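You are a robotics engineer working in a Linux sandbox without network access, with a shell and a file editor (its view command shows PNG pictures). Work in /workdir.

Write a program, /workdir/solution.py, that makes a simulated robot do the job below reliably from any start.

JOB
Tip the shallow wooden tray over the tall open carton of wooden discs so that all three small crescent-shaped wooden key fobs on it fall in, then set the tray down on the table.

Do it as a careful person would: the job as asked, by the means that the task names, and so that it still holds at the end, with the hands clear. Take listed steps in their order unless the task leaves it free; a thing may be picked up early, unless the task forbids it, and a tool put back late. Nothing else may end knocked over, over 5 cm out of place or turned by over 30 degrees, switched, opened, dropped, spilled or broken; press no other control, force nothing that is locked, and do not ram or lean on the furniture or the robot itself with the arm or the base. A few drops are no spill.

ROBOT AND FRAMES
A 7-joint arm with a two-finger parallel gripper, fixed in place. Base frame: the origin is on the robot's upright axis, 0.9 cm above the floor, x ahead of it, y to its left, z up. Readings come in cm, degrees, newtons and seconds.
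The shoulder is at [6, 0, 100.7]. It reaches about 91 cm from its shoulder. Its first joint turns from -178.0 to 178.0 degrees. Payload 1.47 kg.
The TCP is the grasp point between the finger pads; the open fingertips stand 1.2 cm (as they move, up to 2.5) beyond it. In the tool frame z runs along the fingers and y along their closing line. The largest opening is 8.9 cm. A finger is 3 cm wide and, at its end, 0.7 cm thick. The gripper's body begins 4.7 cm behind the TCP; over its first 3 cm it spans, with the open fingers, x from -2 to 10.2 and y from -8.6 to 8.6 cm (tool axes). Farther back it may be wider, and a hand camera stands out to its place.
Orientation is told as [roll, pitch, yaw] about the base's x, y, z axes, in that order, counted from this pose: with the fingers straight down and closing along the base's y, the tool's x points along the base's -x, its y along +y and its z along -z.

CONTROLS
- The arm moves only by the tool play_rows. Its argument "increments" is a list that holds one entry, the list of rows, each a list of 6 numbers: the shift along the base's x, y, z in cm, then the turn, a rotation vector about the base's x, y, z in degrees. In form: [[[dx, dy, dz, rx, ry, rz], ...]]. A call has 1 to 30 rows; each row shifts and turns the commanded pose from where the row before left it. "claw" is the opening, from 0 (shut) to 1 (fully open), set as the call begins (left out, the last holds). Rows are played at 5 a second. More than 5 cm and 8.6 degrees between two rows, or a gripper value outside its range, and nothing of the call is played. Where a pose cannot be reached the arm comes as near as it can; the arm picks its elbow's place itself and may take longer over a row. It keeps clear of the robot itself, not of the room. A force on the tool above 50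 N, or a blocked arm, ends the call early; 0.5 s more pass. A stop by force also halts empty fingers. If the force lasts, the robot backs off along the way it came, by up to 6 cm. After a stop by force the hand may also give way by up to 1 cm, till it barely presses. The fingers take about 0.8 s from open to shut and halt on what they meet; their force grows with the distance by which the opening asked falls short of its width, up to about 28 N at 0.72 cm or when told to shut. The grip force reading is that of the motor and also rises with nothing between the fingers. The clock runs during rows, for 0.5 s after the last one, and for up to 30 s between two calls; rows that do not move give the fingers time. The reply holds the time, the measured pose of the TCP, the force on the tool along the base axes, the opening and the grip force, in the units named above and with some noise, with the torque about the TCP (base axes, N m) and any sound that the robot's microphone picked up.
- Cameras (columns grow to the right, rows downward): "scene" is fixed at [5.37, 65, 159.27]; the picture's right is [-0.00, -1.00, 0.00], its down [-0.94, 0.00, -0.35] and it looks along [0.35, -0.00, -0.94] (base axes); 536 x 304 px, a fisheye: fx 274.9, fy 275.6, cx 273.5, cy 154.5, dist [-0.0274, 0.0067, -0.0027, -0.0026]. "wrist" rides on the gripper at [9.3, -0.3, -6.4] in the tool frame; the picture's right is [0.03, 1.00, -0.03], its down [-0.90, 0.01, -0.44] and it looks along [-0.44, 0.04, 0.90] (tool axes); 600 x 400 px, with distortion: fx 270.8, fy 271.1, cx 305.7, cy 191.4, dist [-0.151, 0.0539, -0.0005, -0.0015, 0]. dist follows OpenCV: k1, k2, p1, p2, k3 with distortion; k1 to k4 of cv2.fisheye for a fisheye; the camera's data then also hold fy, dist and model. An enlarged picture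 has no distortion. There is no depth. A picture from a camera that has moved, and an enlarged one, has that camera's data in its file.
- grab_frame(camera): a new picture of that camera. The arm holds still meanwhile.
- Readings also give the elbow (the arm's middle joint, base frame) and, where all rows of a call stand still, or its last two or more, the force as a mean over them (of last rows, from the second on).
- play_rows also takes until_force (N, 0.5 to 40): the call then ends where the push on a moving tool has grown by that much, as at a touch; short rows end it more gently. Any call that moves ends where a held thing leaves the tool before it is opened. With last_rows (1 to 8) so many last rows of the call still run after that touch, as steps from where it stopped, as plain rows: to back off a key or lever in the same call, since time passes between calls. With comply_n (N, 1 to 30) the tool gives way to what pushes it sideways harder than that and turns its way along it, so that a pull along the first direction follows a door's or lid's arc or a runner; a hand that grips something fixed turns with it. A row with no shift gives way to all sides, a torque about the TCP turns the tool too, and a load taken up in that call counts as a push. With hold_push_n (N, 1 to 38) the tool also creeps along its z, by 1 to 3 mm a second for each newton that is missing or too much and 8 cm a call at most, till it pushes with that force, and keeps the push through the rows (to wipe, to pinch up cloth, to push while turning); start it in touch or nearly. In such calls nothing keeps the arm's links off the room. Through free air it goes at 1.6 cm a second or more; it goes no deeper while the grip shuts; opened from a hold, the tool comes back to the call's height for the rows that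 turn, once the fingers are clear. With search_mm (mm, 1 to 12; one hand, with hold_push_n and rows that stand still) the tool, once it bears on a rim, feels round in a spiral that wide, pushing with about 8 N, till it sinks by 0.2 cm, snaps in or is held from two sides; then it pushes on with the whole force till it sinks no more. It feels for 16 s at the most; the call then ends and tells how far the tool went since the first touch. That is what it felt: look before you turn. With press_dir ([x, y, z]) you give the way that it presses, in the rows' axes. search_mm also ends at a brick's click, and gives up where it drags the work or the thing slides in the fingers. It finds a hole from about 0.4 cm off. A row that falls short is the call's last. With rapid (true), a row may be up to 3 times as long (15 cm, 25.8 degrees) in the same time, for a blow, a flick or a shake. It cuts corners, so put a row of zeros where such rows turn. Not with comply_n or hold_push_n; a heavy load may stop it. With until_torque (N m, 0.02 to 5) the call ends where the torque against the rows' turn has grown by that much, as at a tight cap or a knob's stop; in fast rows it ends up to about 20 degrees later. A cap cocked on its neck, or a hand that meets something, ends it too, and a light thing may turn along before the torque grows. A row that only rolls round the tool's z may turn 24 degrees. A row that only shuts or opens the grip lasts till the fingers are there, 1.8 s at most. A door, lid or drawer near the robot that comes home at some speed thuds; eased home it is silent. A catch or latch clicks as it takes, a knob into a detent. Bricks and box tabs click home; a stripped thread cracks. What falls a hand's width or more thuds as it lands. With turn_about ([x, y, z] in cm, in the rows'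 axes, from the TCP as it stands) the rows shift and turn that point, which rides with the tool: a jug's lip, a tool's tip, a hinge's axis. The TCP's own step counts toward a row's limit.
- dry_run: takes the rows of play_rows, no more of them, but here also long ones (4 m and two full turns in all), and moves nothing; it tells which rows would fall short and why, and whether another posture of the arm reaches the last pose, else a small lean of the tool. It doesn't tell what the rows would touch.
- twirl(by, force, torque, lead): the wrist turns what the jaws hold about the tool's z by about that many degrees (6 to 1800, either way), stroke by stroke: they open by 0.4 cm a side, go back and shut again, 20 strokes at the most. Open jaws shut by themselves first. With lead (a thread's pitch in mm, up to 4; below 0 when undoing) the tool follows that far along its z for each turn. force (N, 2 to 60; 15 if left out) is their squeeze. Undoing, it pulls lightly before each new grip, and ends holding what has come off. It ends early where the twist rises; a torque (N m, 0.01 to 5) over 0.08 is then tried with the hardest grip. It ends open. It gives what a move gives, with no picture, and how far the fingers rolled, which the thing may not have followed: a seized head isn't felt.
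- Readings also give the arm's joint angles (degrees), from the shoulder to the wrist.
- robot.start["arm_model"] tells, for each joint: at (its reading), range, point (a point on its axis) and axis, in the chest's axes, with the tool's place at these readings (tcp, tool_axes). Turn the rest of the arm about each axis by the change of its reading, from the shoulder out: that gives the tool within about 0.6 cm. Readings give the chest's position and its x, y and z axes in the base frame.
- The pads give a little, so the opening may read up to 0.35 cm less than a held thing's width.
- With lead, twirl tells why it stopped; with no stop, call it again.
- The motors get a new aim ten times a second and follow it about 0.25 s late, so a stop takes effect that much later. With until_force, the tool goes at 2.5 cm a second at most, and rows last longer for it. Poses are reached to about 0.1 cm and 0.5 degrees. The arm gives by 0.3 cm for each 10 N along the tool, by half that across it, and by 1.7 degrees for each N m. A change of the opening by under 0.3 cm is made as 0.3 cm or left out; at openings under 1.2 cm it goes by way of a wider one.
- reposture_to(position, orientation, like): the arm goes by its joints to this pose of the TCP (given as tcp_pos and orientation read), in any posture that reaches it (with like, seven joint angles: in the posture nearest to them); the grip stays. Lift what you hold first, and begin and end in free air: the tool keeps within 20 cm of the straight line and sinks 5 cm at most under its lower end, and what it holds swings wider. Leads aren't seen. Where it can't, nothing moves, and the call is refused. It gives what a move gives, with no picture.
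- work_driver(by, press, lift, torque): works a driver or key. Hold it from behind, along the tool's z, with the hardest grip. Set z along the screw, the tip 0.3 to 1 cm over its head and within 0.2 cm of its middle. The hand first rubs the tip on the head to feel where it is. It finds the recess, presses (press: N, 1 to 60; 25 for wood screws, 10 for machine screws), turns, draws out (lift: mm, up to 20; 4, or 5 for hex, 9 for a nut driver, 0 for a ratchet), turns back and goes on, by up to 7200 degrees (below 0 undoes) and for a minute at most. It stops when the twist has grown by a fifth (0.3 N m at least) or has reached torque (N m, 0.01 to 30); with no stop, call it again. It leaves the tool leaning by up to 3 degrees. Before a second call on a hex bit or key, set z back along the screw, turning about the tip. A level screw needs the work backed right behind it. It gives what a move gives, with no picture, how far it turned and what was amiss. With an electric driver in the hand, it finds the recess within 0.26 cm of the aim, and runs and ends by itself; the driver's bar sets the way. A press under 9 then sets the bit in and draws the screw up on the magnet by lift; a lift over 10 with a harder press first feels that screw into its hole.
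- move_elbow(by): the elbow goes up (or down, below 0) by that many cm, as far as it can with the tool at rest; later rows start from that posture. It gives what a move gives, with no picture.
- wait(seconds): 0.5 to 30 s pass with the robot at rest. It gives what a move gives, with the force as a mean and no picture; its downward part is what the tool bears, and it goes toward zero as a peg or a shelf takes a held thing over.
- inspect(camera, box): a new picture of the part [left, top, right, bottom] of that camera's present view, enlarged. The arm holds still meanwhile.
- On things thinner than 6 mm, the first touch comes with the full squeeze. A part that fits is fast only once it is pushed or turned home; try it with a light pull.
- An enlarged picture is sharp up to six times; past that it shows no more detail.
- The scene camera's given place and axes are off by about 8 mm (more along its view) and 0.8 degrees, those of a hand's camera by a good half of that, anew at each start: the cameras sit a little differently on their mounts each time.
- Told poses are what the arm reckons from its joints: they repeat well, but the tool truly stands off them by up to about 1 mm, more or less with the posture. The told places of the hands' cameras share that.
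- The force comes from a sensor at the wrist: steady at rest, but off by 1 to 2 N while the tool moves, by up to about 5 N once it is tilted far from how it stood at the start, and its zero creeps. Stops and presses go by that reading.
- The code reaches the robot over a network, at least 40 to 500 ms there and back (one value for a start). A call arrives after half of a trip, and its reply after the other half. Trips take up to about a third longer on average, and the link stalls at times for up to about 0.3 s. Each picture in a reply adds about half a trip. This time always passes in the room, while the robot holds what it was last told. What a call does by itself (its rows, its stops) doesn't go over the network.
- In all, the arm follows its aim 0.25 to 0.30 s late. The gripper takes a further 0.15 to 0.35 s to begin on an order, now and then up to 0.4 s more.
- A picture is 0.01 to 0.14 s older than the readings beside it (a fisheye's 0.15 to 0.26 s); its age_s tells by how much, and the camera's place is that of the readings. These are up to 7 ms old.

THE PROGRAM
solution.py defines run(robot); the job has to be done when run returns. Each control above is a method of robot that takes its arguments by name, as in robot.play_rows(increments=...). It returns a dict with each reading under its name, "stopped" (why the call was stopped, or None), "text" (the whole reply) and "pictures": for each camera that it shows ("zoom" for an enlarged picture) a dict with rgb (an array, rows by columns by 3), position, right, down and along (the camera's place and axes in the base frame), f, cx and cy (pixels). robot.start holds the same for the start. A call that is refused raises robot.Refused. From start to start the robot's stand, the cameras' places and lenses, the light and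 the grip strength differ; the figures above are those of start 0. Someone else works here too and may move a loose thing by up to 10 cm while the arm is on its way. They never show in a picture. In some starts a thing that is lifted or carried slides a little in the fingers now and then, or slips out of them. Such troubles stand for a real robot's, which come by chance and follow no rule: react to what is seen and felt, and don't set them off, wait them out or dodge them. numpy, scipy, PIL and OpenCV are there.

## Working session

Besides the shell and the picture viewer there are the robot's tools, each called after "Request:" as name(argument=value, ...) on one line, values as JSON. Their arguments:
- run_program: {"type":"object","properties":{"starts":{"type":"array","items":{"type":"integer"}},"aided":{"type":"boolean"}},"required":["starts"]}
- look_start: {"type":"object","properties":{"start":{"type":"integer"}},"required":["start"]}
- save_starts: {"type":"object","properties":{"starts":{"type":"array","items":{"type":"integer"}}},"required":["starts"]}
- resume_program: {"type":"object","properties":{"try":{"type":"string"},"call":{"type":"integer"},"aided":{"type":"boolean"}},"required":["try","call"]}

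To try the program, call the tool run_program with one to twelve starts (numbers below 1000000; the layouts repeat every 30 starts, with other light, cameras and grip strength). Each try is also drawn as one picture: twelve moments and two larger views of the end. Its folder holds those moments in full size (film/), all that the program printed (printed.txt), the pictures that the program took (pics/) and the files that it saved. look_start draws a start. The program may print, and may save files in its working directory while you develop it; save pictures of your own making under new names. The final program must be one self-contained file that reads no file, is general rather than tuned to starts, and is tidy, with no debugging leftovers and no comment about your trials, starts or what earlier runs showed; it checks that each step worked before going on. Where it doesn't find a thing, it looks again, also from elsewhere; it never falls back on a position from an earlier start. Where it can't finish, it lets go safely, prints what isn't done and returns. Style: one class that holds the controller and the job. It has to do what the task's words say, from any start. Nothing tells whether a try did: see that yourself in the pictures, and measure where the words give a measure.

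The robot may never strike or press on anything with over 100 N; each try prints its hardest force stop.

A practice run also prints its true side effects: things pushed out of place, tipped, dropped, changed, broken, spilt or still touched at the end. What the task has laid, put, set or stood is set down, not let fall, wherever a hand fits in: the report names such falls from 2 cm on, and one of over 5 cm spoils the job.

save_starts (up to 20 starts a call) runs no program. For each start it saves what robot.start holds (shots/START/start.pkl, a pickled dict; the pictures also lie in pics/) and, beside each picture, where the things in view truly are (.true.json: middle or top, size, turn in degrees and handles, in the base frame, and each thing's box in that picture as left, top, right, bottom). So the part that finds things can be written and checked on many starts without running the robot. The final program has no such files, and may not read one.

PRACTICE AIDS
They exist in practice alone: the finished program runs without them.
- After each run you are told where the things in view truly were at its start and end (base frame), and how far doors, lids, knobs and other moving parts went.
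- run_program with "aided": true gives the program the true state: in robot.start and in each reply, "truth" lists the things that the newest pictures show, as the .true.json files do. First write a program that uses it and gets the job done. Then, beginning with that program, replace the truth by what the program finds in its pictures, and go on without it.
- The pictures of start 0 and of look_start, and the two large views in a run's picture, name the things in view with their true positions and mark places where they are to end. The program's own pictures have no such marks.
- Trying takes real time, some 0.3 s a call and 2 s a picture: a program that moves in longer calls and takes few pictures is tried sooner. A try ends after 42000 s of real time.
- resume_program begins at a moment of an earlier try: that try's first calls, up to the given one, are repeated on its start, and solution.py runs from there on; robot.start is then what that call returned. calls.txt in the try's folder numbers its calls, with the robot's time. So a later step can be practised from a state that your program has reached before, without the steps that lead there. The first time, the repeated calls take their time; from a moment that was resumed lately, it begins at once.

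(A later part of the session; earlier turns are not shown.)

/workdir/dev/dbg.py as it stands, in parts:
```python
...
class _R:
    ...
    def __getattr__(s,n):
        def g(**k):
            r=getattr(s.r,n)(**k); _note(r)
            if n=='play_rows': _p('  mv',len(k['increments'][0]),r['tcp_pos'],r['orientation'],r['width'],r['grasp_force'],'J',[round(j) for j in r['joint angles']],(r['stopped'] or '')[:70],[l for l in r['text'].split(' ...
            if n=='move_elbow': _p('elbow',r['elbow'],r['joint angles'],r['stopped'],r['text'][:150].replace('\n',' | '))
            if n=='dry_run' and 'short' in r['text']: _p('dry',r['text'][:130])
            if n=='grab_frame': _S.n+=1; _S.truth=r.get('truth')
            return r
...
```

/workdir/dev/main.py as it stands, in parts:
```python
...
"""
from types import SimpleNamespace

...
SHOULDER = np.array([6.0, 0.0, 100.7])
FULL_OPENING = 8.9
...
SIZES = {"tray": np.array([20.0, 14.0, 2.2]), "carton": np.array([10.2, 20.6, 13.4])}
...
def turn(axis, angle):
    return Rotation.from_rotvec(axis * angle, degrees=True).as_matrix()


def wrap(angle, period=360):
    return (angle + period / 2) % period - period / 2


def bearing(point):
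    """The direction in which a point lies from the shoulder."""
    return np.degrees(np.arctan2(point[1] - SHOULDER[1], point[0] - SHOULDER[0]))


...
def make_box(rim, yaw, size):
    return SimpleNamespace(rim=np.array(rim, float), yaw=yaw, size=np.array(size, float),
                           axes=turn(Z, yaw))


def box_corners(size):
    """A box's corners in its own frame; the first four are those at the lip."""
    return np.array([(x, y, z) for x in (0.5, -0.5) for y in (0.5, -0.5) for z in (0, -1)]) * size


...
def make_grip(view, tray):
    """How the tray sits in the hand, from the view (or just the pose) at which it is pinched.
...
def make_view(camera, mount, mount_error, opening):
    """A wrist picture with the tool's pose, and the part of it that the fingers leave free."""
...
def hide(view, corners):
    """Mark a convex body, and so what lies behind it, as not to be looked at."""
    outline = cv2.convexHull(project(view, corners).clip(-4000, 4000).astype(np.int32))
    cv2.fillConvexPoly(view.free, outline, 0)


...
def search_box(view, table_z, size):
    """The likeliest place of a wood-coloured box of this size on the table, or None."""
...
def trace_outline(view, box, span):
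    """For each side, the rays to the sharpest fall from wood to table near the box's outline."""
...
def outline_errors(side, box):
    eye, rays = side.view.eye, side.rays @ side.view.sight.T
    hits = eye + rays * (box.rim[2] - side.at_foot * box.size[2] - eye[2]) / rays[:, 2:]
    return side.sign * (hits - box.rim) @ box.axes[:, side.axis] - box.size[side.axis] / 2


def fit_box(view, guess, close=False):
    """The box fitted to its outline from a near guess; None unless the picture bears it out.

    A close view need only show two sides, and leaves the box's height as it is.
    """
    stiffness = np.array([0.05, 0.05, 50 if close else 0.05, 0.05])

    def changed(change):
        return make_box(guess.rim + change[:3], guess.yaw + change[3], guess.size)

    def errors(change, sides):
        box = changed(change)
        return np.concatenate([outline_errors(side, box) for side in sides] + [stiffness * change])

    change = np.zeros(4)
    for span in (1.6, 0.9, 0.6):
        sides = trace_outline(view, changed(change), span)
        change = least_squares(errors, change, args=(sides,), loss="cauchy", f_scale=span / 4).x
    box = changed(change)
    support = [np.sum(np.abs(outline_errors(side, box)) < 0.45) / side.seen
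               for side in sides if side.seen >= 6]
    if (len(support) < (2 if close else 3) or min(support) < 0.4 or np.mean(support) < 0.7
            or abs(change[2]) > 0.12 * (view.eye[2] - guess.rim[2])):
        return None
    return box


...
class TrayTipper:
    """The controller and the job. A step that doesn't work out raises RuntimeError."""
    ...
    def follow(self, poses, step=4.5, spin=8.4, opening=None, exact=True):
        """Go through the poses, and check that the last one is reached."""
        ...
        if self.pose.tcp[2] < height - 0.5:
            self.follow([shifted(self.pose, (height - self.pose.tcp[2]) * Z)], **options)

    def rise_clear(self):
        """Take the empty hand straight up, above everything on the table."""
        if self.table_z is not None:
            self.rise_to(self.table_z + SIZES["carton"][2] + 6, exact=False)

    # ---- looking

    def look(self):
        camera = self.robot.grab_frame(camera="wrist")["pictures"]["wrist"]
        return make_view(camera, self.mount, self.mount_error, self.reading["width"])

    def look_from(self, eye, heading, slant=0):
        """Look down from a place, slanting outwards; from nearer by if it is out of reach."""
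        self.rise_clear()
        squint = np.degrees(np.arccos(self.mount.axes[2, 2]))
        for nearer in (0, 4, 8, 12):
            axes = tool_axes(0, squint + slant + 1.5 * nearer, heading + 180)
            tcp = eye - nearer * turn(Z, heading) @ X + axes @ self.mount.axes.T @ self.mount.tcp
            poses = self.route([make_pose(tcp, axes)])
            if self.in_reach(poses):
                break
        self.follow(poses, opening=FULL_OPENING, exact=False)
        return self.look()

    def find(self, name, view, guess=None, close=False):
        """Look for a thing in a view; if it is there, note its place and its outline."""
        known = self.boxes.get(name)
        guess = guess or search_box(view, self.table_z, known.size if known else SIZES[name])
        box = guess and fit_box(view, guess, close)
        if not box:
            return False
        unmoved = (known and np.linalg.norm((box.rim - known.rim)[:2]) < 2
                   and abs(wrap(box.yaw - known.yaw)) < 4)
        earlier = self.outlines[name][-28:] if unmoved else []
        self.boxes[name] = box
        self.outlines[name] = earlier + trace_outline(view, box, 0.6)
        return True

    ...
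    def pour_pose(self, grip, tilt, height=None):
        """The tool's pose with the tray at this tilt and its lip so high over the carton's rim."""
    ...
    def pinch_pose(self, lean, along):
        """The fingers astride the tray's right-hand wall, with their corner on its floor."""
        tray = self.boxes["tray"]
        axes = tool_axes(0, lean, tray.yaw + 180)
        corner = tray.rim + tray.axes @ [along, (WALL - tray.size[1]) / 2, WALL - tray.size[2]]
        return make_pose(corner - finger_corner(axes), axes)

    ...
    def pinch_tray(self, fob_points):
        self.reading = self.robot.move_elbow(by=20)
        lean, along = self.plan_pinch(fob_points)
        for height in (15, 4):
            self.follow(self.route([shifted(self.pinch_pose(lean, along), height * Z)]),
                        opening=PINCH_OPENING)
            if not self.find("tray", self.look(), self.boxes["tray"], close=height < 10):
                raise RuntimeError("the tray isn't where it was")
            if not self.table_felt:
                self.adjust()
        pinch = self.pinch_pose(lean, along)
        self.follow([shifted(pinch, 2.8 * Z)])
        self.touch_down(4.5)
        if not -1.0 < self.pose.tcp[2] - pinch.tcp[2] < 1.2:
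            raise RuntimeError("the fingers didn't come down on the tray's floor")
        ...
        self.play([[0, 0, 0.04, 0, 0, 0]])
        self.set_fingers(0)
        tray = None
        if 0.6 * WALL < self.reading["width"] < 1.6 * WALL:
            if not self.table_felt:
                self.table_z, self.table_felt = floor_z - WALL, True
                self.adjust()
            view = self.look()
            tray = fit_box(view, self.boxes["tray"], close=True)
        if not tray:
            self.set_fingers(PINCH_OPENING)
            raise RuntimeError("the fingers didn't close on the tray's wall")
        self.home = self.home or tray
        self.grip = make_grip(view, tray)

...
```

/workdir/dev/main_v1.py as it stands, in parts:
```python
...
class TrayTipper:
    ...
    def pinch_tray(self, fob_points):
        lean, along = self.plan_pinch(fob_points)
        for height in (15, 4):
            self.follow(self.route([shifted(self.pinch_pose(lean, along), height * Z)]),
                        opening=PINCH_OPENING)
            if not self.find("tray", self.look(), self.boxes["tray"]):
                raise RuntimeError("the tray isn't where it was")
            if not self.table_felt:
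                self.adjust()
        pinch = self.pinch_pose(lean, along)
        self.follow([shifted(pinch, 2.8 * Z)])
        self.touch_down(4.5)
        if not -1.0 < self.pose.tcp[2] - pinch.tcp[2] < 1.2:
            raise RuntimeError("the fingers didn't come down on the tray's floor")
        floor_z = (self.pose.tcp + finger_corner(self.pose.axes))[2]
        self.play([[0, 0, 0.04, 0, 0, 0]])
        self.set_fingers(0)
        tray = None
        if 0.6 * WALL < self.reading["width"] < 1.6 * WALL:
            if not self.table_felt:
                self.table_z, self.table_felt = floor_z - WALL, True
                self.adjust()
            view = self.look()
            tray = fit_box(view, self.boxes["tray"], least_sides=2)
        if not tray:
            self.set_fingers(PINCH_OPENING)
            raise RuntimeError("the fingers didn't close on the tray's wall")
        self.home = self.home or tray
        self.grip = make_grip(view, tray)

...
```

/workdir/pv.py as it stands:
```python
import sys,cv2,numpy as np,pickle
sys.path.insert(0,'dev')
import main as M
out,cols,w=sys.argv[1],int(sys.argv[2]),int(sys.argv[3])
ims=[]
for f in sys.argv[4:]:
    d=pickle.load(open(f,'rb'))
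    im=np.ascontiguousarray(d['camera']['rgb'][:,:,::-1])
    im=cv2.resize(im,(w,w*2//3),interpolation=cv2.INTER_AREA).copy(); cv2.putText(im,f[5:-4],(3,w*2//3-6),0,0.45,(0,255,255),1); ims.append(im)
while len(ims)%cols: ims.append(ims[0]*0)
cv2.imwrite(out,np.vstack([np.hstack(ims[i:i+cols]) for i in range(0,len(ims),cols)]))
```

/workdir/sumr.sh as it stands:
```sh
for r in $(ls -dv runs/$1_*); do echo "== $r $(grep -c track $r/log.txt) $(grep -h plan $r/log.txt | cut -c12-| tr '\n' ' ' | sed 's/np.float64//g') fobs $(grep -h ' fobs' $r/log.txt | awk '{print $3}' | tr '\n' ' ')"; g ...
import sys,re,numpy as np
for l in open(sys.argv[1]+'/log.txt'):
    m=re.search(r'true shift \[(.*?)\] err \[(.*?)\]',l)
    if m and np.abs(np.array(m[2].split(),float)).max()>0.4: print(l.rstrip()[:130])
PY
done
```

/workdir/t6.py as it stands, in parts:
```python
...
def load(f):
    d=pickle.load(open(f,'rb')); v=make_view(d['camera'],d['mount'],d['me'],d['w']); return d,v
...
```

```bash
cd /workdir && cat > ik.py <<'EOF'
import sys,glob,json,pickle,numpy as np
sys.path.insert(0,'dev')
import main as M
from main import *
np.set_printoptions(precision=1,suppress=True,linewidth=200)
am=pickle.load(open('shots/0/start.pkl','rb'))['arm_model']
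P=np.array(am['point'])+[0,0,100.7]; AX=np.array(am['axis']); AT=np.array(am['at']); RG=np.array(am['range'])
T0=np.array(am['tcp'])+[0,0,100.7]; R0=np.array(am['tool_axes']).T
def fk(q):
    R=np.eye(3); t=np.zeros(3)
    for p,a,d in zip(P,AX,q-AT):
        r=turn(a/np.linalg.norm(a),d); t=t+R@(p-r@p); R=R@r
    return R@T0+t,R@R0
def ik(pose,q0):
    def e(q):
        p,R=fk(q); return np.r_[p-pose.tcp,0.3*Rotation.from_matrix(R@pose.axes.T).as_rotvec(degrees=True),0.002*(q-q0)]
    r=least_squares(e,q0,bounds=RG.T); return r.x,np.linalg.norm(r.fun[:6])
def job(s):
    T={t['name']:t for t in json.load(open(f'shots/{s}/pics/000_scene.true.json'))['things']}
    T.update({t['name']:t for t in json.load(open(f'shots/{s}/pics/000_wrist.true.json'))['things']})
    j=TrayTipper.__new__(TrayTipper); j.boxes={}
    for n,k in (('tray','wooden drying tray'),('carton','open carton')):
        t=T[k]; j.boxes[n]=make_box([*t['centre'][:2],t['foot_top_z'][1]],t['yaw'],t['size'])
    return j
if __name__=='__main__':
  for s in (9,2):
    j=job(s); grip=make_grip(j.pinch_pose(45,0),j.boxes['tray'])
    for sw in (8,0,-8,-16,-24,-32):
        j.swing=sw; out=[]
        for tilt in (82,105,128):
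            pose=j.pour_pose(grip,tilt,-2.8); q,e=ik(pose,np.array([20,50,0,65,65,110,58.]))
            out.append('%s %.1f F%.0f'%(np.round(q).astype(int),e,np.linalg.norm(pose.tcp-24.7*pose.axes[:,2]-SHOULDER)))
        print(s,sw,' | '.join(out))
EOF
python3 ik.py
```

```text
9 8 [38 31 -5 76 37 89 53] 0.0 F64 | [ 26  53  -3  51  52 111  52] 0.0 F69 | [  9  88  73  23   6 116  75] 1.4 F73
9 0 [38 26 -4 84 39 81 58] 0.0 F62 | [ 27  42  -4  69  54 101  50] 0.0 F66 | [ 17  66   3  45  66 118  55] 0.0 F69
9 -8 [38 22 -3 91 40 74 63] 0.0 F60 | [27 34 -4 82 57 93 51] 0.0 F62 | [ 17  53   1  68  68 109  47] 0.0 F66
9 -16 [38 18 -2 97 42 66 69] 0.0 F58 | [28 27 -4 94 61 83 51] 0.0 F59 | [ 18  43  -1  86  72 101  43] 0.0 F61
9 -24 [ 39  15   0 103  43  58  75] 0.0 F56 | [ 29  20  -2 104  66  74  53] 0.0 F55 | [19 34 -2 99 78 94 39] 0.0 F56
9 -32 [ 40  12   2 107  44  50  83] 0.0 F55 | [ 30  15   0 112  71  64  54] 0.0 F52 | [ 21  27  -2 111  85  87  36] 0.0 F52
2 8 [ 28  34 -12  72  40  92  52] 0.0 F65 | [ 13  59  -6  40  55 116  55] 0.0 F70 | [ -6  88  76  23   4 115  75] 2.3 F75
2 0 [ 29  29 -12  80  42  85  56] 0.0 F63 | [ 15  46  -8  63  57 105  51] 0.0 F67 | [  3  77   5  27  67 122  63] 0.0 F71
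2 -8 [ 29  25 -11  87  43  78  61] 0.0 F62 | [ 16  38 -10  77  60  97  50] 0.0 F64 | [  4  57  -2  61  70 113  50] 0.0 F67
2 -16 [ 31  20 -10  94  44  70  67] 0.0 F59 | [ 19  30 -10  90  63  87  51] 0.0 F60 | [  7  46  -5  80  74 105  44] 0.0 F63
2 -24 [ 32  17  -9 100  45  62  73] 0.0 F58 | [ 21  23 -10 100  67  78  52] 0.0 F56 | [ 9 37 -8 95 79 98 40] 0.0 F58
2 -32 [ 33  14  -7 104  45  53  80] 0.0 F56 | [ 22  17  -8 109  71  68  54] 0.0 F53 | [ 12  30  -9 107  86  90  37] 0.0 F53
```

```bash
cd /workdir && python3 - <<'EOF'
s=open('dev/main.py').read()
def rep(a,b):
    global s
    assert s.count(a)==1,(a,s.count(a)); s=s.replace(a,b)
rep('''        self.reading = self.robot.move_elbow(by=20)
''','')
rep('''        self.follow(poses, opening=FULL_OPENING, exact=False)
''','''        self.follow(poses, opening=FULL_OPENING, exact=False)
        self.untwist_arm()
''')
rep('''    # ---- looking
''','''    def untwist_arm(self):
        """In free air, bring the arm back into one upright plane, from which it reaches best."""
        joints = np.array(self.reading["joint angles"])
        if abs(joints[2]) > 20:
            joints[[0, 2, 4]] = bearing(self.pose.tcp), 0, 0
            with suppress(self.robot.Refused):
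                self.reading = self.robot.reposture_to(
                    position=self.reading["tcp_pos"], orientation=self.reading["orientation"],
                    like=joints.tolist())

    # ---- looking
''')
rep('from types import','from contextlib import suppress\nfrom types import')
open('dev/main.py','w').write(s)
d=open('dev/dbg.py').read()
d=d.replace("n=='move_elbow'","n=='reposture_to'")
open('dev/dbg.py','w').write(d)
EOF
cat dev/main.py dev/dbg.py > solution.py
```

```text
(no output)
```

Request:
run_program(starts=[9], aided=true)

```text
start 9: the program ran to its end; ended at 128 s after 128 calls; force stops 0; side effects: none; picture: runs/012_start9/film.png
truly, at the start (base frame, cm): wooden drying tray middle [21.2, 54.4, 78.4], turned -47.0 degrees; open carton middle [50.8, 49.9, 84.0], turned -36.0 degrees; wooden key fob middle [21.2, 54.3, 78.2], turned 43.0 degrees; wooden key fob middle [18.5, 57.2, 78.2], turned 43.0 degrees; wooden key fob middle [24.0, 51.4, 78.2], turned 43.0 degrees
truly, at the end (base frame, cm): wooden drying tray middle [21.3, 54.6, 78.4], turned -47.0 degrees; open carton middle [50.8, 49.9, 84.0], turned -36.0 degrees; wooden key fob middle [51.4, 44.9, 84.7], turned -141.0 degrees; wooden key fob middle [50.4, 42.2, 85.5], turned 36.0 degrees; wooden key fob middle [53.7, 47.4, 84.9], turned 40.0 degrees
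Trying again: the tray can't be tipped over the carton within the arm's reach.
Done: the fobs are tipped into the carton and the tray is on the table.
```

```bash
cd /workdir && sh sumr.sh 012; python3 heap3.py runs/012_*; grep -B1 -E "elbow|dry" runs/012_start9/log.txt | cut -c1-150 | head -20
```

```text
== runs/012_start9 5 (45, (0.0)) 0  fobs 3 3 0 
 26.6 TROUBLE the tray can't be tipped over the carton within the arm's reach
012_start9  narr 0.2/2/1 wide 0.3/8/1  other 0.1/2/1 [ 3.4 -3.7 -6. ] [ 4.2 -6.5 -5.2] [ 3.8 -0.3 -5.8]
  3.4   mv 5 [-7.28, 48.95, 122.02] [-0.3, 45.3, -83.6] 8.88 0.1 J [77, -26, 24, 119, 9, 40, 2]   [21.2, 54.4, 78.4]
  5.5 elbow [6.11, -7.11, 129.58] [97.2, -23.7, 8.4, 119.0, -5.3, 39.8, 12.4] None clock: 6.7 | tcp_pos: [-7.37, 48.94, 121.99] | orientation: [-0.3, 
--
  6.7   mv 4 [-14.73, 46.1, 122.04] [0.0, 45.7, -58.2] 8.88 0.0 J [112, -24, 0, 120, 11, 40, -15]   [21.2, 54.4, 78.4]
  9.5 dry would fall short: row 1 (row 1: the arm would meet the robot's body; short by 7.0 cm and 0.0 degrees; no clear posture reaches the
  9.5 dry would fall short: row 1 (row 1: the arm would meet the robot's body; short by 7.2 cm and 3.0 degrees; no clear posture reaches the
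  9.5 dry would fall short: row 1 (row 1: the arm would meet the robot's body; short by 8.5 cm and 7.0 degrees; no clear posture reaches the
  9.5 dry would fall short: row 1 (row 1: the arm would meet the robot's body; short by 10.3 cm and 11.0 degrees; no clear posture reaches t
--
 13.2   mv 13 [28.0, 45.53, 122.06] [0.0, 45.4, -108.3] 8.88 0.0 J [124, -38, -44, 117, -39, 48, 19]   [21.2, 54.4, 78.4]
 17.9 elbow [7.1, -8.19, 129.31] [85.6, -25.5, -18.7, 119.4, -5.0, 39.5, -4.0] None clock: 19.6 | tcp_pos: [28.0, 45.56, 121.98] | orientation: [-0.1,
--
 26.6 fobs 3 3045
 26.6 dry would fall short: row 13, 14, 15, 16 (row 13: the arm is stretched; short by 1.1 cm and 6.0 degrees; no clear posture reaches the 
 26.6 dry would fall short: row 13, 14, 15, 16 (row 13: the arm is stretched; short by 0.4 cm and 2.0 degrees; no clear posture reaches the 
 26.6 dry would fall short: row 14, 15, 16 (row 14: the arm is stretched; short by 1.8 cm and 9.0 degrees; no clear posture reaches the last
 26.6 dry would fall short: row 15, 16 (row 15: the arm is stretched; short by 2.8 cm and 14.0 degrees; no clear posture reaches the last po
 26.6 dry would fall short: row 16 (row 16: the arm is stretched; short by 2.7 cm and 14.0 degrees; no clear posture reaches the last pose f
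 26.6 dry would fall short: row 13, 14, 15, 16 (row 13: the arm is stretched; short by 1.9 cm and 10.0 degrees; no clear posture reaches the
 26.6 dry would fall short: row 13, 14, 15, 16 (row 13: the arm is stretched; short by 1.3 cm and 7.0 degrees; no clear posture reaches the 
```

```bash
cd /workdir && grep -E "find|table|TROUBLE" runs/012_start9/log.txt | cut -c1-100 | head -24; python3 pv.py /tmp/m.png 4 400 runs/012_start9/0{1,2,3,4,5,6,7,8}_v.pkl
```

```text
  6.7 table 78.275
  6.7 find 2 tray NO
  6.7 find 2 tray NO
  6.7 find 2 carton NO
  6.7 find 2 carton NO
 13.2 table 79.21000000000001
 13.2 find 4 tray NO
 13.2 find 4 tray NO
 13.2 find 4 carton NO
 13.2 find 4 carton NO
 21.7 table 78.52499999999999
 21.7 find 6 tray [0.31 0.05 0.09 0.57]
 21.7 find 6 tray [0.28 0.1  0.12 0.58]
 21.7 find 6 carton [-29.28   4.98   1.56  79.34]
 21.7 find 6 carton [-32.78   5.91   2.69  79.34]
 24.3 find 7 carton [-32.21   7.02  -0.21  79.45]
 26.6 find 8 tray [ 0.21  0.07 -0.15  0.58]
 26.6 TROUBLE the tray can't be tipped over the carton within the arm's reach
 32.5 find 9 carton NO
 36.8 find 11 tray [0.28 0.13 0.11 0.58]
 36.8 find 11 tray NO
 36.8 find 11 carton NO
 36.8 find 11 carton [-29.99   2.61   0.76  79.64]
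 39.6 find 12 carton [-31.5    6.09  -0.97  79.64]
```

View /tmp/m.png

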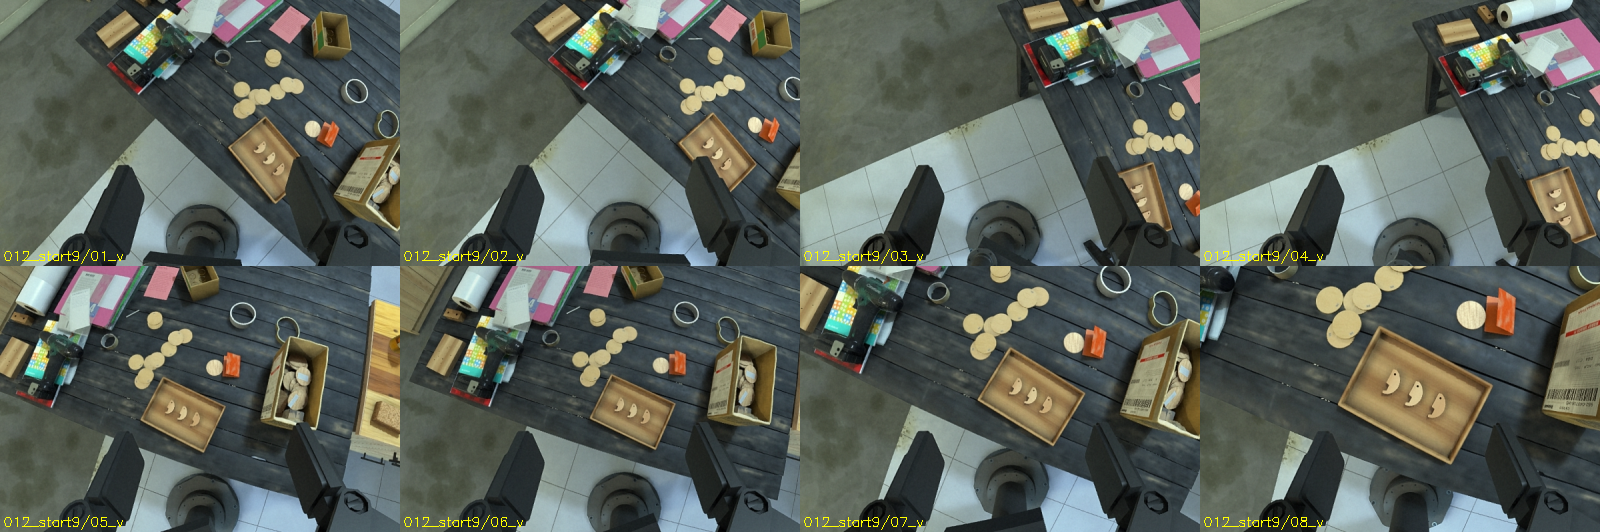

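```bash
cd /workdir && cat > t8.py <<'EOF'
import sys,glob,pickle,time,re,numpy as np,cv2,json
sys.path.insert(0,'dev')
from main import *
from multiprocessing import Pool
np.set_printoptions(precision=2,suppress=True,linewidth=200)
cv2.setNumThreads(1)
def one(f):
    d=pickle.load(open(f,'rb'))
    if d['w']<8: return []
    v=make_view(d['camera'],d['mount'],d['me'],d['w']); s=int(re.search(r'start(\d+)',f)[1])
    T={t['name']:t for t in json.load(open(f'shots/{s}/pics/000_wrist.true.json'))['things']}
    out=[]
    for n,k in (('tray','wooden drying tray'),('carton','open carton')):
        t=T[k]; tz=d['table_z'] or t['foot_top_z'][0]; tb=make_box([*t['centre'][:2],t['foot_top_z'][1]],t['yaw'],t['size'])
        seen=[int(x.seen) for x in trace_outline(v,tb,0.6)]
        g=search_box(v,tz,SIZES[n]); b=g and fit_box(v,g)
        if b:
            sd=trace_outline(v,b,0.6); sup=np.array([np.sum(np.abs(outline_errors(x,b))<0.45)/max(x.seen,1) for x in sd])
            ok=np.linalg.norm((b.rim-tb.rim)[:2])<2.5 and abs(wrap(b.yaw-tb.yaw,180))<5
            out.append((f[5:-6],n,'TRUE' if ok else 'FALSE',sup,[int(x.seen) for x in sd],round(b.rim[2]-g.rim[2],1),round(v.eye[2]-g.rim[2])))
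        else: out.append((f[5:-6],n,'miss' if min(seen)>=12 else 'unseen',g and np.round((g.rim-tb.rim)[:2]),seen))
    return out
if __name__=='__main__':
    R=sum(Pool(8).map(one,sorted(f for a in sys.argv[1:] for f in glob.glob(a+'/*_v.pkl'))),[]); pickle.dump(R,open('/tmp/R.pkl','wb'))
    from collections import Counter
    print(Counter((r[1],r[2]) for r in R))
    for r in R:
        if r[2] in('FALSE','miss'): print(*r)
    for n in SIZES:
        A=[r for r in R if r[1]==n and r[2]=='TRUE']
        for lab,B in (('far',[r for r in A if r[6]>33 or min(r[4])<6]),('near',[r for r in A if r[6]<=33 and min(r[4])>=6])):
            print(n,lab,len(B),'minsup',np.sort([min(s for s,k in zip(r[3],r[4]) if k>=6) for r in B])[:8],'dz',np.sort([abs(r[5]) for r in B])[-5:],'minseen',np.sort([min(r[4]) for r in B])[:5])
EOF
nproc; time python3 t8.py runs/008_* runs/010_* runs/012_*
```

```text
2
Counter({('tray', 'unseen'): 65, ('carton', 'unseen'): 59, ('carton', 'TRUE'): 52, ('tray', 'TRUE'): 52, ('carton', 'FALSE'): 9, ('tray', 'miss'): 2, ('tray', 'FALSE'): 2, ('carton', 'miss'): 1})
010_start11/08 tray miss [36. -6.] [30, 30, 18, 15]
010_start13/04 tray miss [17. 39.] [30, 30, 16, 28]
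010_start14/05 carton miss [-29.  10.] [24, 30, 30, 14]
010_start9/01 tray FALSE [0.67 0.83 0.83 0.77] [30, 30, 30, 30] -5.6 53
010_start9/05 carton FALSE [0.83 0.4  0.68 1.  ] [30, 30, 25, 30] -0.3 40
010_start9/07 carton FALSE [0.87 0.37 0.87 1.  ] [30, 30, 30, 24] -1.2 31
010_start9/10 carton FALSE [0.83 0.43 0.83 1.  ] [30, 30, 30, 30] 1.2 41
010_start9/12 carton FALSE [0.87 0.43 0.83 1.  ] [30, 30, 30, 30] -1.5 30
012_start9/01 tray FALSE [0.67 0.83 0.8  0.77] [30, 30, 30, 30] -5.6 53
012_start9/05 carton FALSE [0.83 0.43 0.88 1.  ] [30, 30, 25, 30] -0.4 40
012_start9/06 carton FALSE [0.87 0.43 0.8  1.  ] [30, 30, 30, 28] 0.7 40
012_start9/07 carton FALSE [0.87 0.47 0.83 1.  ] [30, 30, 30, 22] -1.4 30
012_start9/11 carton FALSE [1. 1. 1. 0.] [22, 30, 27, 0] -0.5 41
012_start9/12 carton FALSE [0.87 0.47 0.83 1.  ] [30, 30, 30, 30] -2.2 29
tray far 31 minsup [1. 1. 1. 1. 1. 1. 1. 1.] dz [1.8 1.8 1.8 2.2 2.3] minseen [ 5  8 10 13 14]
tray near 21 minsup [1. 1. 1. 1. 1. 1. 1. 1.] dz [1.3 1.3 1.4 1.4 1.4] minseen [15 15 16 16 17]
carton far 36 minsup [0.87 0.93 0.93 0.97 0.97 1.   1.   1.  ] dz [0.9 1.  1.  1.6 1.7] minseen [ 1 13 15 17 17]
carton near 16 minsup [0.93 0.93 0.93 1.   1.   1.   1.   1.  ] dz [1.  1.1 1.1 1.2 1.3] minseen [30 30 30 30 30]
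real	0m22.107s
user	0m40.612s
sys	0m1.878s
```

```bash
cd /workdir && python3 - <<'EOF'
s=open('dev/main.py').read()
def cut(a,b,new):
    global s
    i=s.index(a); j=s.index(b,i); s=s[:i]+new+s[j:]
def rep(a,b):
    global s
    assert s.count(a)==1,(a,s.count(a)); s=s.replace(a,b)
rep('def fit_box(view, guess, close=False):','def fit_box(view, guess, least_sides=4):')
rep("    A close view need only show two sides, and leaves the box's height as it is.","    Where two sides may be all that is in sight, the box's height is left as it is.")
rep('50 if close else 0.05','0.05 if least_sides > 2 else 50')
rep('len(support) < (2 if close else 3) or min(support) < 0.4 or np.mean(support) < 0.7','len(support) < least_sides or np.sum(1 - np.array(support)) > 0.6')
rep('> 0.12 * (view.eye[2]','> 0.1 * (view.eye[2]')
rep('self.boxes["tray"], close=True)','self.boxes["tray"], least_sides=2)')
cut('    def find(self, name','        if not box:','''    def find(self, name, view, guess=None, least_sides=4):
        """Look for a thing in a view; if it is there, note its place and its outline."""
        view = deepcopy(view)
        for other in self.boxes.keys() - {name}:
            box = self.boxes[other]
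            hide(view, box.rim + box_corners(box.size) @ box.axes.T)
        known = self.boxes.get(name)
        guess = guess or search_box(view, self.table_z, known.size if known else SIZES[name])
        box = guess and fit_box(view, guess, least_sides)
''')
rep('from types import','from copy import deepcopy\nfrom types import')
rep('for height in (15, 4):','for height, least_sides in ((15, 3), (4, 2)):')
rep('close=height < 10)','least_sides)')
open('dev/main.py','w').write(s)
EOF
cat dev/main.py dev/dbg.py > solution.py; python3 t8.py runs/009_* runs/011_*
```

```text
Counter({('tray', 'unseen'): 54, ('carton', 'unseen'): 54, ('tray', 'TRUE'): 45, ('carton', 'TRUE'): 44, ('carton', 'miss'): 2, ('tray', 'miss'): 1})
009_start11/08 tray miss [36. -6.] [30, 30, 18, 14]
009_start9/05 carton miss [-29.   5.] [23, 30, 30, 12]
011_start9/05 carton miss [-29.   4.] [23, 30, 30, 13]
tray far 17 minsup [1. 1. 1. 1. 1. 1. 1. 1.] dz [1.7 1.8 1.8 2.1 2.2] minseen [ 8 13 18 19 21]
tray near 28 minsup [1. 1. 1. 1. 1. 1. 1. 1.] dz [1.1 1.3 1.4 1.4 1.4] minseen [15 16 16 17 17]
carton far 18 minsup [1. 1. 1. 1. 1. 1. 1. 1.] dz [0.8 0.9 0.9 1.  1.1] minseen [15 17 19 20 20]
carton near 26 minsup [0.83 0.93 0.97 0.97 1.   1.   1.   1.  ] dz [0.7 0.9 0.9 1.1 1.2] minseen [30 30 30 30 30]
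```

Request:
run_program(starts=[9], aided=true)

```text
start 9: the program ran to its end; ended at 99 s after 70 calls; force stops 0; side effects: none; picture: runs/013_start9/film.png
truly, at the start (base frame, cm): wooden drying tray middle [21.2, 54.4, 78.4], turned -47.0 degrees; open carton middle [50.8, 49.9, 84.0], turned -36.0 degrees; wooden key fob middle [21.2, 54.3, 78.2], turned 43.0 degrees; wooden key fob middle [18.5, 57.2, 78.2], turned 43.0 degrees; wooden key fob middle [24.0, 51.4, 78.2], turned 43.0 degrees
truly, at the end (base frame, cm): wooden drying tray middle [21.2, 54.4, 78.4], turned -47.0 degrees; open carton middle [50.8, 49.9, 84.0], turned -36.0 degrees; wooden key fob middle [49.5, 43.0, 84.3], turned 40.0 degrees; wooden key fob middle [50.5, 41.9, 84.4], turned 54.0 degrees; wooden key fob middle [53.6, 47.4, 85.0], turned 73.0 degrees
Done: the fobs are tipped into the carton and the tray is on the table.
```

Request:
run_program(starts=[0,2,3,6,10,11,13,14,15,16,17,18], aided=true)

```text
start 0: the program ran to its end; ended at 87 s after 51 calls; force stops 0; side effects: none; picture: runs/014_start0/film.png
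truly, at the start (base frame, cm): wooden drying tray middle [24.0, 50.3, 77.7], turned -43.0 degrees; open carton middle [56.0, 42.8, 83.3], turned -43.0 degrees; wooden key fob middle [24.0, 50.3, 77.5], turned 47.0 degrees; wooden key fob middle [21.1, 53.0, 77.5], turned 47.0 degrees; wooden key fob middle [26.9, 47.5, 77.5], turned 47.0 degrees
truly, at the end (base frame, cm): wooden drying tray middle [24.1, 50.3, 77.7], turned -43.0 degrees; open carton middle [56.0, 42.8, 83.3], turned -43.0 degrees; wooden key fob middle [56.3, 37.8, 84.0], turned 25.0 degrees
Done: the fobs are tipped into the carton and the tray is on the table.

start 2: the program ran to its end; ended at 87 s after 52 calls; force stops 0; side effects: none; picture: runs/014_start2/film.png
truly, at the start (base frame, cm): wooden drying tray middle [35.3, 46.3, 78.5], turned -43.0 degrees; open carton middle [62.5, 37.5, 84.1], turned -49.0 degrees; wooden key fob middle [35.3, 46.2, 78.3], turned 47.0 degrees; wooden key fob middle [32.4, 49.0, 78.3], turned 47.0 degrees; wooden key fob middle [38.2, 43.5, 78.3], turned 47.0 degrees
truly, at the end (base frame, cm): wooden drying tray middle [35.3, 46.5, 78.5], turned -43.0 degrees; open carton middle [62.5, 37.5, 84.1], turned -49.0 degrees; wooden key fob middle [61.0, 32.4, 84.7], turned -59.0 degrees
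Done: the fobs are tipped into the carton and the tray is on the table.

start 3: the program ran to its end; ended at 128 s after 81 calls; force stops 0; side effects: none; picture: runs/014_start3/film.png
truly, at the start (base frame, cm): wooden drying tray middle [19.8, 56.1, 78.9], turned -36.0 degrees; open carton middle [50.9, 49.7, 84.5], turned -42.0 degrees; wooden key fob middle [19.8, 56.0, 78.7], turned 54.0 degrees; wooden key fob middle [16.6, 58.4, 78.7], turned 54.0 degrees; wooden key fob middle [23.1, 53.7, 78.7], turned 54.0 degrees
truly, at the end (base frame, cm): wooden drying tray middle [19.4, 56.3, 78.9], turned -37.0 degrees; open carton middle [50.9, 49.7, 84.5], turned -42.0 degrees; wooden key fob middle [48.7, 43.3, 84.7], turned -16.0 degrees; wooden key fob middle [48.8, 41.9, 84.8], turned -148.0 degrees; wooden key fob middle [51.7, 45.0, 85.2], turned 40.0 degrees
Trying again: the tray has slid in the fingers.
Trying again: the tray left the fingers.
Done: the fobs are tipped into the carton and the tray is on the table.

start 6: the program ran to its end; ended at 93 s after 64 calls; force stops 0; side effects: none; picture: runs/014_start6/film.png
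truly, at the start (base frame, cm): wooden drying tray middle [27.8, 48.2, 78.3], turned -38.0 degrees; open carton middle [56.2, 40.3, 84.0], turned -48.0 degrees; wooden key fob middle [27.9, 48.2, 78.1], turned 52.0 degrees; wooden key fob middle [24.7, 50.7, 78.1], turned 52.0 degrees; wooden key fob middle [31.0, 45.7, 78.1], turned 52.0 degrees
truly, at the end (base frame, cm): wooden drying tray middle [27.9, 48.2, 78.3], turned -39.0 degrees; open carton middle [56.2, 40.3, 84.0], turned -48.0 degrees; wooden key fob middle [52.5, 33.9, 84.6], turned 14.0 degrees; wooden key fob middle [57.1, 35.2, 84.8], turned 42.0 degrees
Done: the fobs are tipped into the carton and the tray is on the table.

start 10: the program ran to its end; ended at 78 s after 51 calls; force stops 0; side effects: none; picture: runs/014_start10/film.png
truly, at the start (base frame, cm): wooden drying tray middle [22.1, 54.2, 78.2], turned -35.0 degrees; open carton middle [51.2, 50.7, 83.8], turned -40.0 degrees; wooden key fob middle [22.2, 54.1, 78.0], turned 55.0 degrees; wooden key fob middle [18.9, 56.4, 78.0], turned 55.0 degrees; wooden key fob middle [25.5, 51.9, 78.0], turned 55.0 degrees; white tape strip middle [49.0, 47.4, 85.2], turned 25.0 degrees; narrow-taped wooden blank middle [49.8, 47.2, 84.8], turned -40.0 degrees; wooden blank middle [51.1, 46.9, 84.2], turned -2.0 degrees; wooden blank middle [51.2, 48.0, 84.3], turned 30.0 degrees; wooden blank middle [46.8, 49.5, 82.5], turned 57.0 degrees; wooden blank middle [46.0, 48.6, 81.6], turned 144.0 degrees
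truly, at the end (base frame, cm): wooden drying tray middle [22.4, 54.6, 78.2], turned -35.0 degrees; open carton middle [51.2, 50.7, 83.8], turned -40.0 degrees; wooden key fob middle [50.0, 43.3, 83.6], turned 50.0 degrees; wooden key fob middle [47.9, 43.4, 84.1], turned 21.0 degrees; wooden key fob middle [51.8, 44.9, 85.0], turned 43.0 degrees
Done: the fobs are tipped into the carton and the tray is on the table.

start 11: the program ran to its end; ended at 128 s after 76 calls; force stops 0; side effects: none; picture: runs/014_start11/film.png
truly, at the start (base frame, cm): wooden drying tray middle [20.1, 51.4, 77.7], turned -64.0 degrees; open carton middle [50.6, 42.9, 83.3], turned -44.0 degrees; wooden key fob middle [20.2, 51.3, 77.5], turned 26.0 degrees; wooden key fob middle [18.4, 54.9, 77.5], turned 26.0 degrees; wooden key fob middle [21.9, 47.7, 77.5], turned 26.0 degrees
truly, at the end (base frame, cm): wooden drying tray middle [20.1, 51.4, 77.7], turned -65.0 degrees; open carton middle [50.6, 42.9, 83.3], turned -44.0 degrees; wooden key fob middle [47.5, 35.4, 83.5], turned 34.0 degrees; wooden key fob middle [49.2, 35.1, 83.7], turned 46.0 degrees; wooden key fob middle [50.4, 38.8, 84.4], turned -1.0 degrees
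Done: the fobs are tipped into the carton and the tray is on the table.

start 13: the program ran to its end; ended at 122 s after 90 calls; force stops 0; side effects: none; picture: runs/014_start13/film.png
truly, at the start (base frame, cm): wooden drying tray middle [18.3, 49.6, 77.8], turned -33.0 degrees; open carton middle [48.1, 42.3, 83.4], turned -41.0 degrees; wooden key fob middle [18.4, 49.6, 77.6], turned 57.0 degrees; wooden key fob middle [15.1, 51.7, 77.6], turned 57.0 degrees; wooden key fob middle [21.8, 47.4, 77.6], turned 57.0 degrees; white tape strip middle [45.8, 39.2, 84.8], turned 24.0 degrees; narrow-taped wooden blank middle [46.6, 38.9, 84.4], turned -41.0 degrees; wooden blank middle [47.9, 38.6, 83.8], turned -3.0 degrees; wooden blank middle [48.0, 39.6, 83.9], turned 29.0 degrees; wooden blank middle [49.0, 40.4, 83.7], turned 94.0 degrees; wooden blank middle [49.1, 41.8, 83.9], turned 33.0 degrees; shrink-wrapped fob pack middle [44.9, 34.8, 79.9], turned -41.0 degrees; white tape strip middle [51.3, 43.3, 84.8], turned -40.0 degrees; wooden blank middle [48.1, 43.8, 84.2], turned 166.0 degrees; wooden blank middle [47.9, 41.5, 82.7], turned 15.0 degrees; wooden blank middle [43.7, 41.3, 82.1], turned 55.0 degrees
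truly, at the end (base frame, cm): wooden drying tray middle [18.3, 49.6, 77.8], turned -33.0 degrees; open carton middle [48.1, 42.3, 83.4], turned -41.0 degrees; wooden key fob middle [44.9, 35.7, 83.8], turned 128.0 degrees; wooden key fob middle [45.9, 34.6, 83.1], turned 7.0 degrees; wooden key fob middle [48.0, 36.8, 83.9], turned 21.0 degrees
Trying again: the tray left the fingers.
Done: the fobs are tipped into the carton and the tray is on the table.

start 14: the program ran to its end; ended at 124 s after 87 calls; force stops 0; side effects: none; picture: runs/014_start14/film.png
truly, at the start (base frame, cm): wooden drying tray middle [29.0, 49.9, 78.6], turned -65.0 degrees; open carton middle [57.0, 41.4, 84.3], turned -46.0 degrees; wooden key fob middle [29.1, 49.8, 78.4], turned 25.0 degrees; wooden key fob middle [27.4, 53.4, 78.4], turned 25.0 degrees; wooden key fob middle [30.8, 46.2, 78.4], turned 25.0 degrees
truly, at the end (base frame, cm): wooden drying tray middle [29.0, 49.9, 78.6], turned -66.0 degrees; open carton middle [57.0, 41.4, 84.3], turned -46.0 degrees
Trying again: the tray has slid in the fingers.
Done: the fobs are tipped into the carton and the tray is on the table.

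start 15: the program ran to its end; ended at 104 s after 63 calls; force stops 0; side effects: none; picture: runs/014_start15/film.png
truly, at the start (base frame, cm): wooden drying tray middle [19.7, 53.0, 79.5], turned -24.0 degrees; open carton middle [47.9, 50.6, 85.1], turned -39.0 degrees; wooden key fob middle [19.8, 53.0, 79.3], turned 66.0 degrees; wooden key fob middle [16.1, 54.6, 79.3], turned 66.0 degrees; wooden key fob middle [23.4, 51.4, 79.3], turned 66.0 degrees
truly, at the end (base frame, cm): wooden drying tray middle [19.7, 53.2, 79.5], turned -24.0 degrees; open carton middle [47.9, 50.6, 85.1], turned -39.0 degrees; wooden key fob middle [47.1, 45.1, 85.8], turned 55.0 degrees; wooden key fob middle [44.3, 42.6, 84.9], turned -43.0 degrees; wooden key fob middle [47.8, 43.6, 85.5], turned 51.0 degrees
Done: the fobs are tipped into the carton and the tray is on the table.

start 16: the program ran to its end; ended at 109 s after 57 calls; force stops 0; side effects: none; picture: runs/014_start16/film.png
truly, at the start (base frame, cm): wooden drying tray middle [24.0, 49.4, 78.5], turned -47.0 degrees; open carton middle [52.3, 44.9, 84.1], turned -41.0 degrees; wooden key fob middle [24.1, 49.3, 78.3], turned 43.0 degrees; wooden key fob middle [21.4, 52.3, 78.3], turned 43.0 degrees; wooden key fob middle [26.8, 46.4, 78.3], turned 43.0 degrees
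truly, at the end (base frame, cm): wooden drying tray middle [23.9, 49.5, 78.5], turned -48.0 degrees; open carton middle [52.3, 44.9, 84.1], turned -41.0 degrees
Done: the fobs are tipped into the carton and the tray is on the table.

start 17: the program ran to its end; ended at 93 s after 65 calls; force stops 0; side effects: none; picture: runs/014_start17/film.png
truly, at the start (base frame, cm): wooden drying tray middle [19.9, 46.6, 79.5], turned -55.0 degrees; open carton middle [52.3, 39.6, 85.1], turned -42.0 degrees; wooden key fob middle [19.9, 46.5, 79.3], turned 35.0 degrees; wooden key fob middle [17.6, 49.8, 79.3], turned 35.0 degrees; wooden key fob middle [22.2, 43.2, 79.3], turned 35.0 degrees; white tape strip middle [50.0, 36.5, 86.5], turned 23.0 degrees; narrow-taped wooden blank middle [50.8, 36.2, 86.1], turned -42.0 degrees; wooden blank middle [52.0, 35.8, 85.5], turned -4.0 degrees; wooden blank middle [47.8, 38.6, 83.8], turned 55.0 degrees; wooden blank middle [52.2, 36.9, 85.6], turned 28.0 degrees; wooden blank middle [53.2, 37.7, 85.5], turned 93.0 degrees; wooden blank middle [52.4, 41.0, 85.9], turned 166.0 degrees; wooden blank middle [53.3, 39.1, 85.7], turned 32.0 degrees; wooden blank middle [52.1, 38.7, 84.4], turned 14.0 degrees; wooden blank middle [51.8, 35.1, 82.6], turned 166.0 degrees; white tape strip middle [55.5, 40.5, 86.5], turned -40.0 degrees
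truly, at the end (base frame, cm): wooden drying tray middle [19.9, 46.6, 79.5], turned -55.0 degrees; open carton middle [52.3, 39.6, 85.1], turned -42.0 degrees
Done: the fobs are tipped into the carton and the tray is on the table.

start 18: the program ran to its end; ended at 85 s after 59 calls; force stops 0; side effects: none; picture: runs/014_start18/film.png
truly, at the start (base frame, cm): wooden drying tray middle [24.5, 48.3, 79.6], turned -46.0 degrees; open carton middle [51.9, 43.4, 85.2], turned -42.0 degrees; wooden key fob middle [24.6, 48.3, 79.4], turned 44.0 degrees; wooden key fob middle [21.8, 51.2, 79.4], turned 44.0 degrees; wooden key fob middle [27.3, 45.4, 79.4], turned 44.0 degrees
truly, at the end (base frame, cm): wooden drying tray middle [24.3, 48.3, 79.6], turned -47.0 degrees; open carton middle [51.9, 43.4, 85.2], turned -42.0 degrees; wooden key fob middle [50.3, 36.0, 85.0], turned 48.0 degrees; wooden key fob middle [43.8, 39.0, 80.0], turned -74.0 degrees; wooden key fob middle [52.4, 38.5, 85.9], turned 38.0 degrees
Done: the fobs are tipped into the carton and the tray is on the table.
```

```bash
cd /workdir && sh sumr.sh 014; python3 heap3.py runs/013_* runs/014_*
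```

```text
== runs/014_start0 5 (45, (0.0)) 0  fobs 3 0 
== runs/014_start2 5 (45, (0.0)) -8  fobs 3 0 
== runs/014_start3 7 (45, (0.0)) 0 (45, (0.0)) 0  fobs 3 3 0 
 43.7 TROUBLE the tray has slid in the fingers
112.6 TROUBLE the tray left the fingers
 47.2 track [ 0.2 -0.5  2.5 -0.9] true shift [ 0.15 -0.09 -1.02] err [0.03 0.09 0.43] tilt 4
== runs/014_start6 5 (45, (0.0)) 0  fobs 3 0 
== runs/014_start10 5 (45, (0.0)) 0  fobs 3 0 
== runs/014_start11 5 (45, (0.0)) 0  fobs 3 0 
== runs/014_start13 5 (45, (0.0)) 0 (45, (0.0)) 0  fobs 3 3 0 
 47.4 TROUBLE the tray left the fingers
== runs/014_start14 8 (45, (0.0)) 0 (45, (0.0)) 0  fobs 3 3 0 
 38.6 TROUBLE the tray has slid in the fingers
 41.9 track [ 0.3 -1.9 -1.1 -4.7] true shift [ 0.1  -0.17 -1.99] err [ 0.18  0.1  -0.45] tilt 7
== runs/014_start15 5 (45, (0.0)) 0  fobs 3 0 
== runs/014_start16 5 (45, (0.0)) 0  fobs 3 0 
== runs/014_start17 5 (45, (0.0)) 0  fobs 3 0 
== runs/014_start18 5 (45, (0.0)) 0  fobs 3 0 
013_start9  narr 0.2/2/1 wide 0.5/6/3  other 0.1/2/1 [ 3.  -6.3 -6.4] [ 4.5 -6.6 -6.3] [ 3.7 -0.4 -5.7]
014_start0  narr 0.3/2/2 wide 0.1/2/0  other 0.1/2/3 [ 3.6 -7.1 -7. ] [ -3.3  -9.1 -11.1] [ 3.6 -3.5 -6.1]
014_start2  narr 0.4/10/5 wide 0.2/1/0  other 0.4/10/3 [ 1.2 -6.5 -6.5] [ 3.2 -7.7 -6.9] [ 2.9 -4.5 -6.1]
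014_start3  narr 0.3/3/2 wide 0.3/2/1  other 0.2/3/1 [ 2.6 -6.2 -6.5] [ 3.7 -7.2 -6.4] [ 3.7 -3.  -6. ]
014_start6  narr 0.3/2/0 wide 0.4/5/2  other 0.1/2/0 [ 2.3 -7.  -6.1] [ 3.2 -6.9 -7. ] [ 4.4 -2.7 -5.9]
014_start10  narr 0.4/9/1 wide 0.2/3/0  other 0.3/9/4 [ 3.8 -6.4 -6.9] [ 2.2 -7.7 -6.4] [ 4.2 -4.1 -5.5]
014_start11  narr 2.4/0/9 wide 0.3/1/1  other 0.2/1/1 [ 3.  -7.5 -6.5] [ 4.4 -6.6 -6.3] [ 2.7 -3.1 -5.6]
014_start13  narr 0.2/4/0 wide 0.2/1/1  other 0.1/3/3 [ 1.9 -7.1 -6.3] [ 3.4 -7.3 -7. ] [ 3.5 -4.2 -6.2]
014_start14  narr 0.3/6/0 wide 0.3/6/1  other 0.3/6/2 [ 1.7 -6.6 -6.5] [ 2.9 -4.5 -6.1] [ 3.6  0.3 -5.7]
014_start15  narr 0.1/2/1 wide 0.1/0/0  other 0.1/2/1 [ 2.8 -4.8 -6. ] [ 2.2 -8.5 -6.9] [ 4.3 -5.5 -6.3]
014_start16  narr 0.0/2/1 wide 0.2/3/2  other 0.1/2/1 [ 3.1 -3.4 -5.9] [ 4.3 -6.  -6.3] [ 2.2 -3.3 -4.8]
014_start17  narr 0.2/2/0 wide 0.2/2/0  other 0.2/2/0 [ 2.8 -6.7 -6.1] [ 2.5 -7.4 -6.9] [ 3.7 -2.7 -5.9]
014_start18  narr 0.5/7/2 wide 0.2/3/0  other 0.3/7/1 [ 3.8 -6.6 -6.9] [ -3.1  -8.7 -11.9] [ 3.7 -3.3 -6. ]
```

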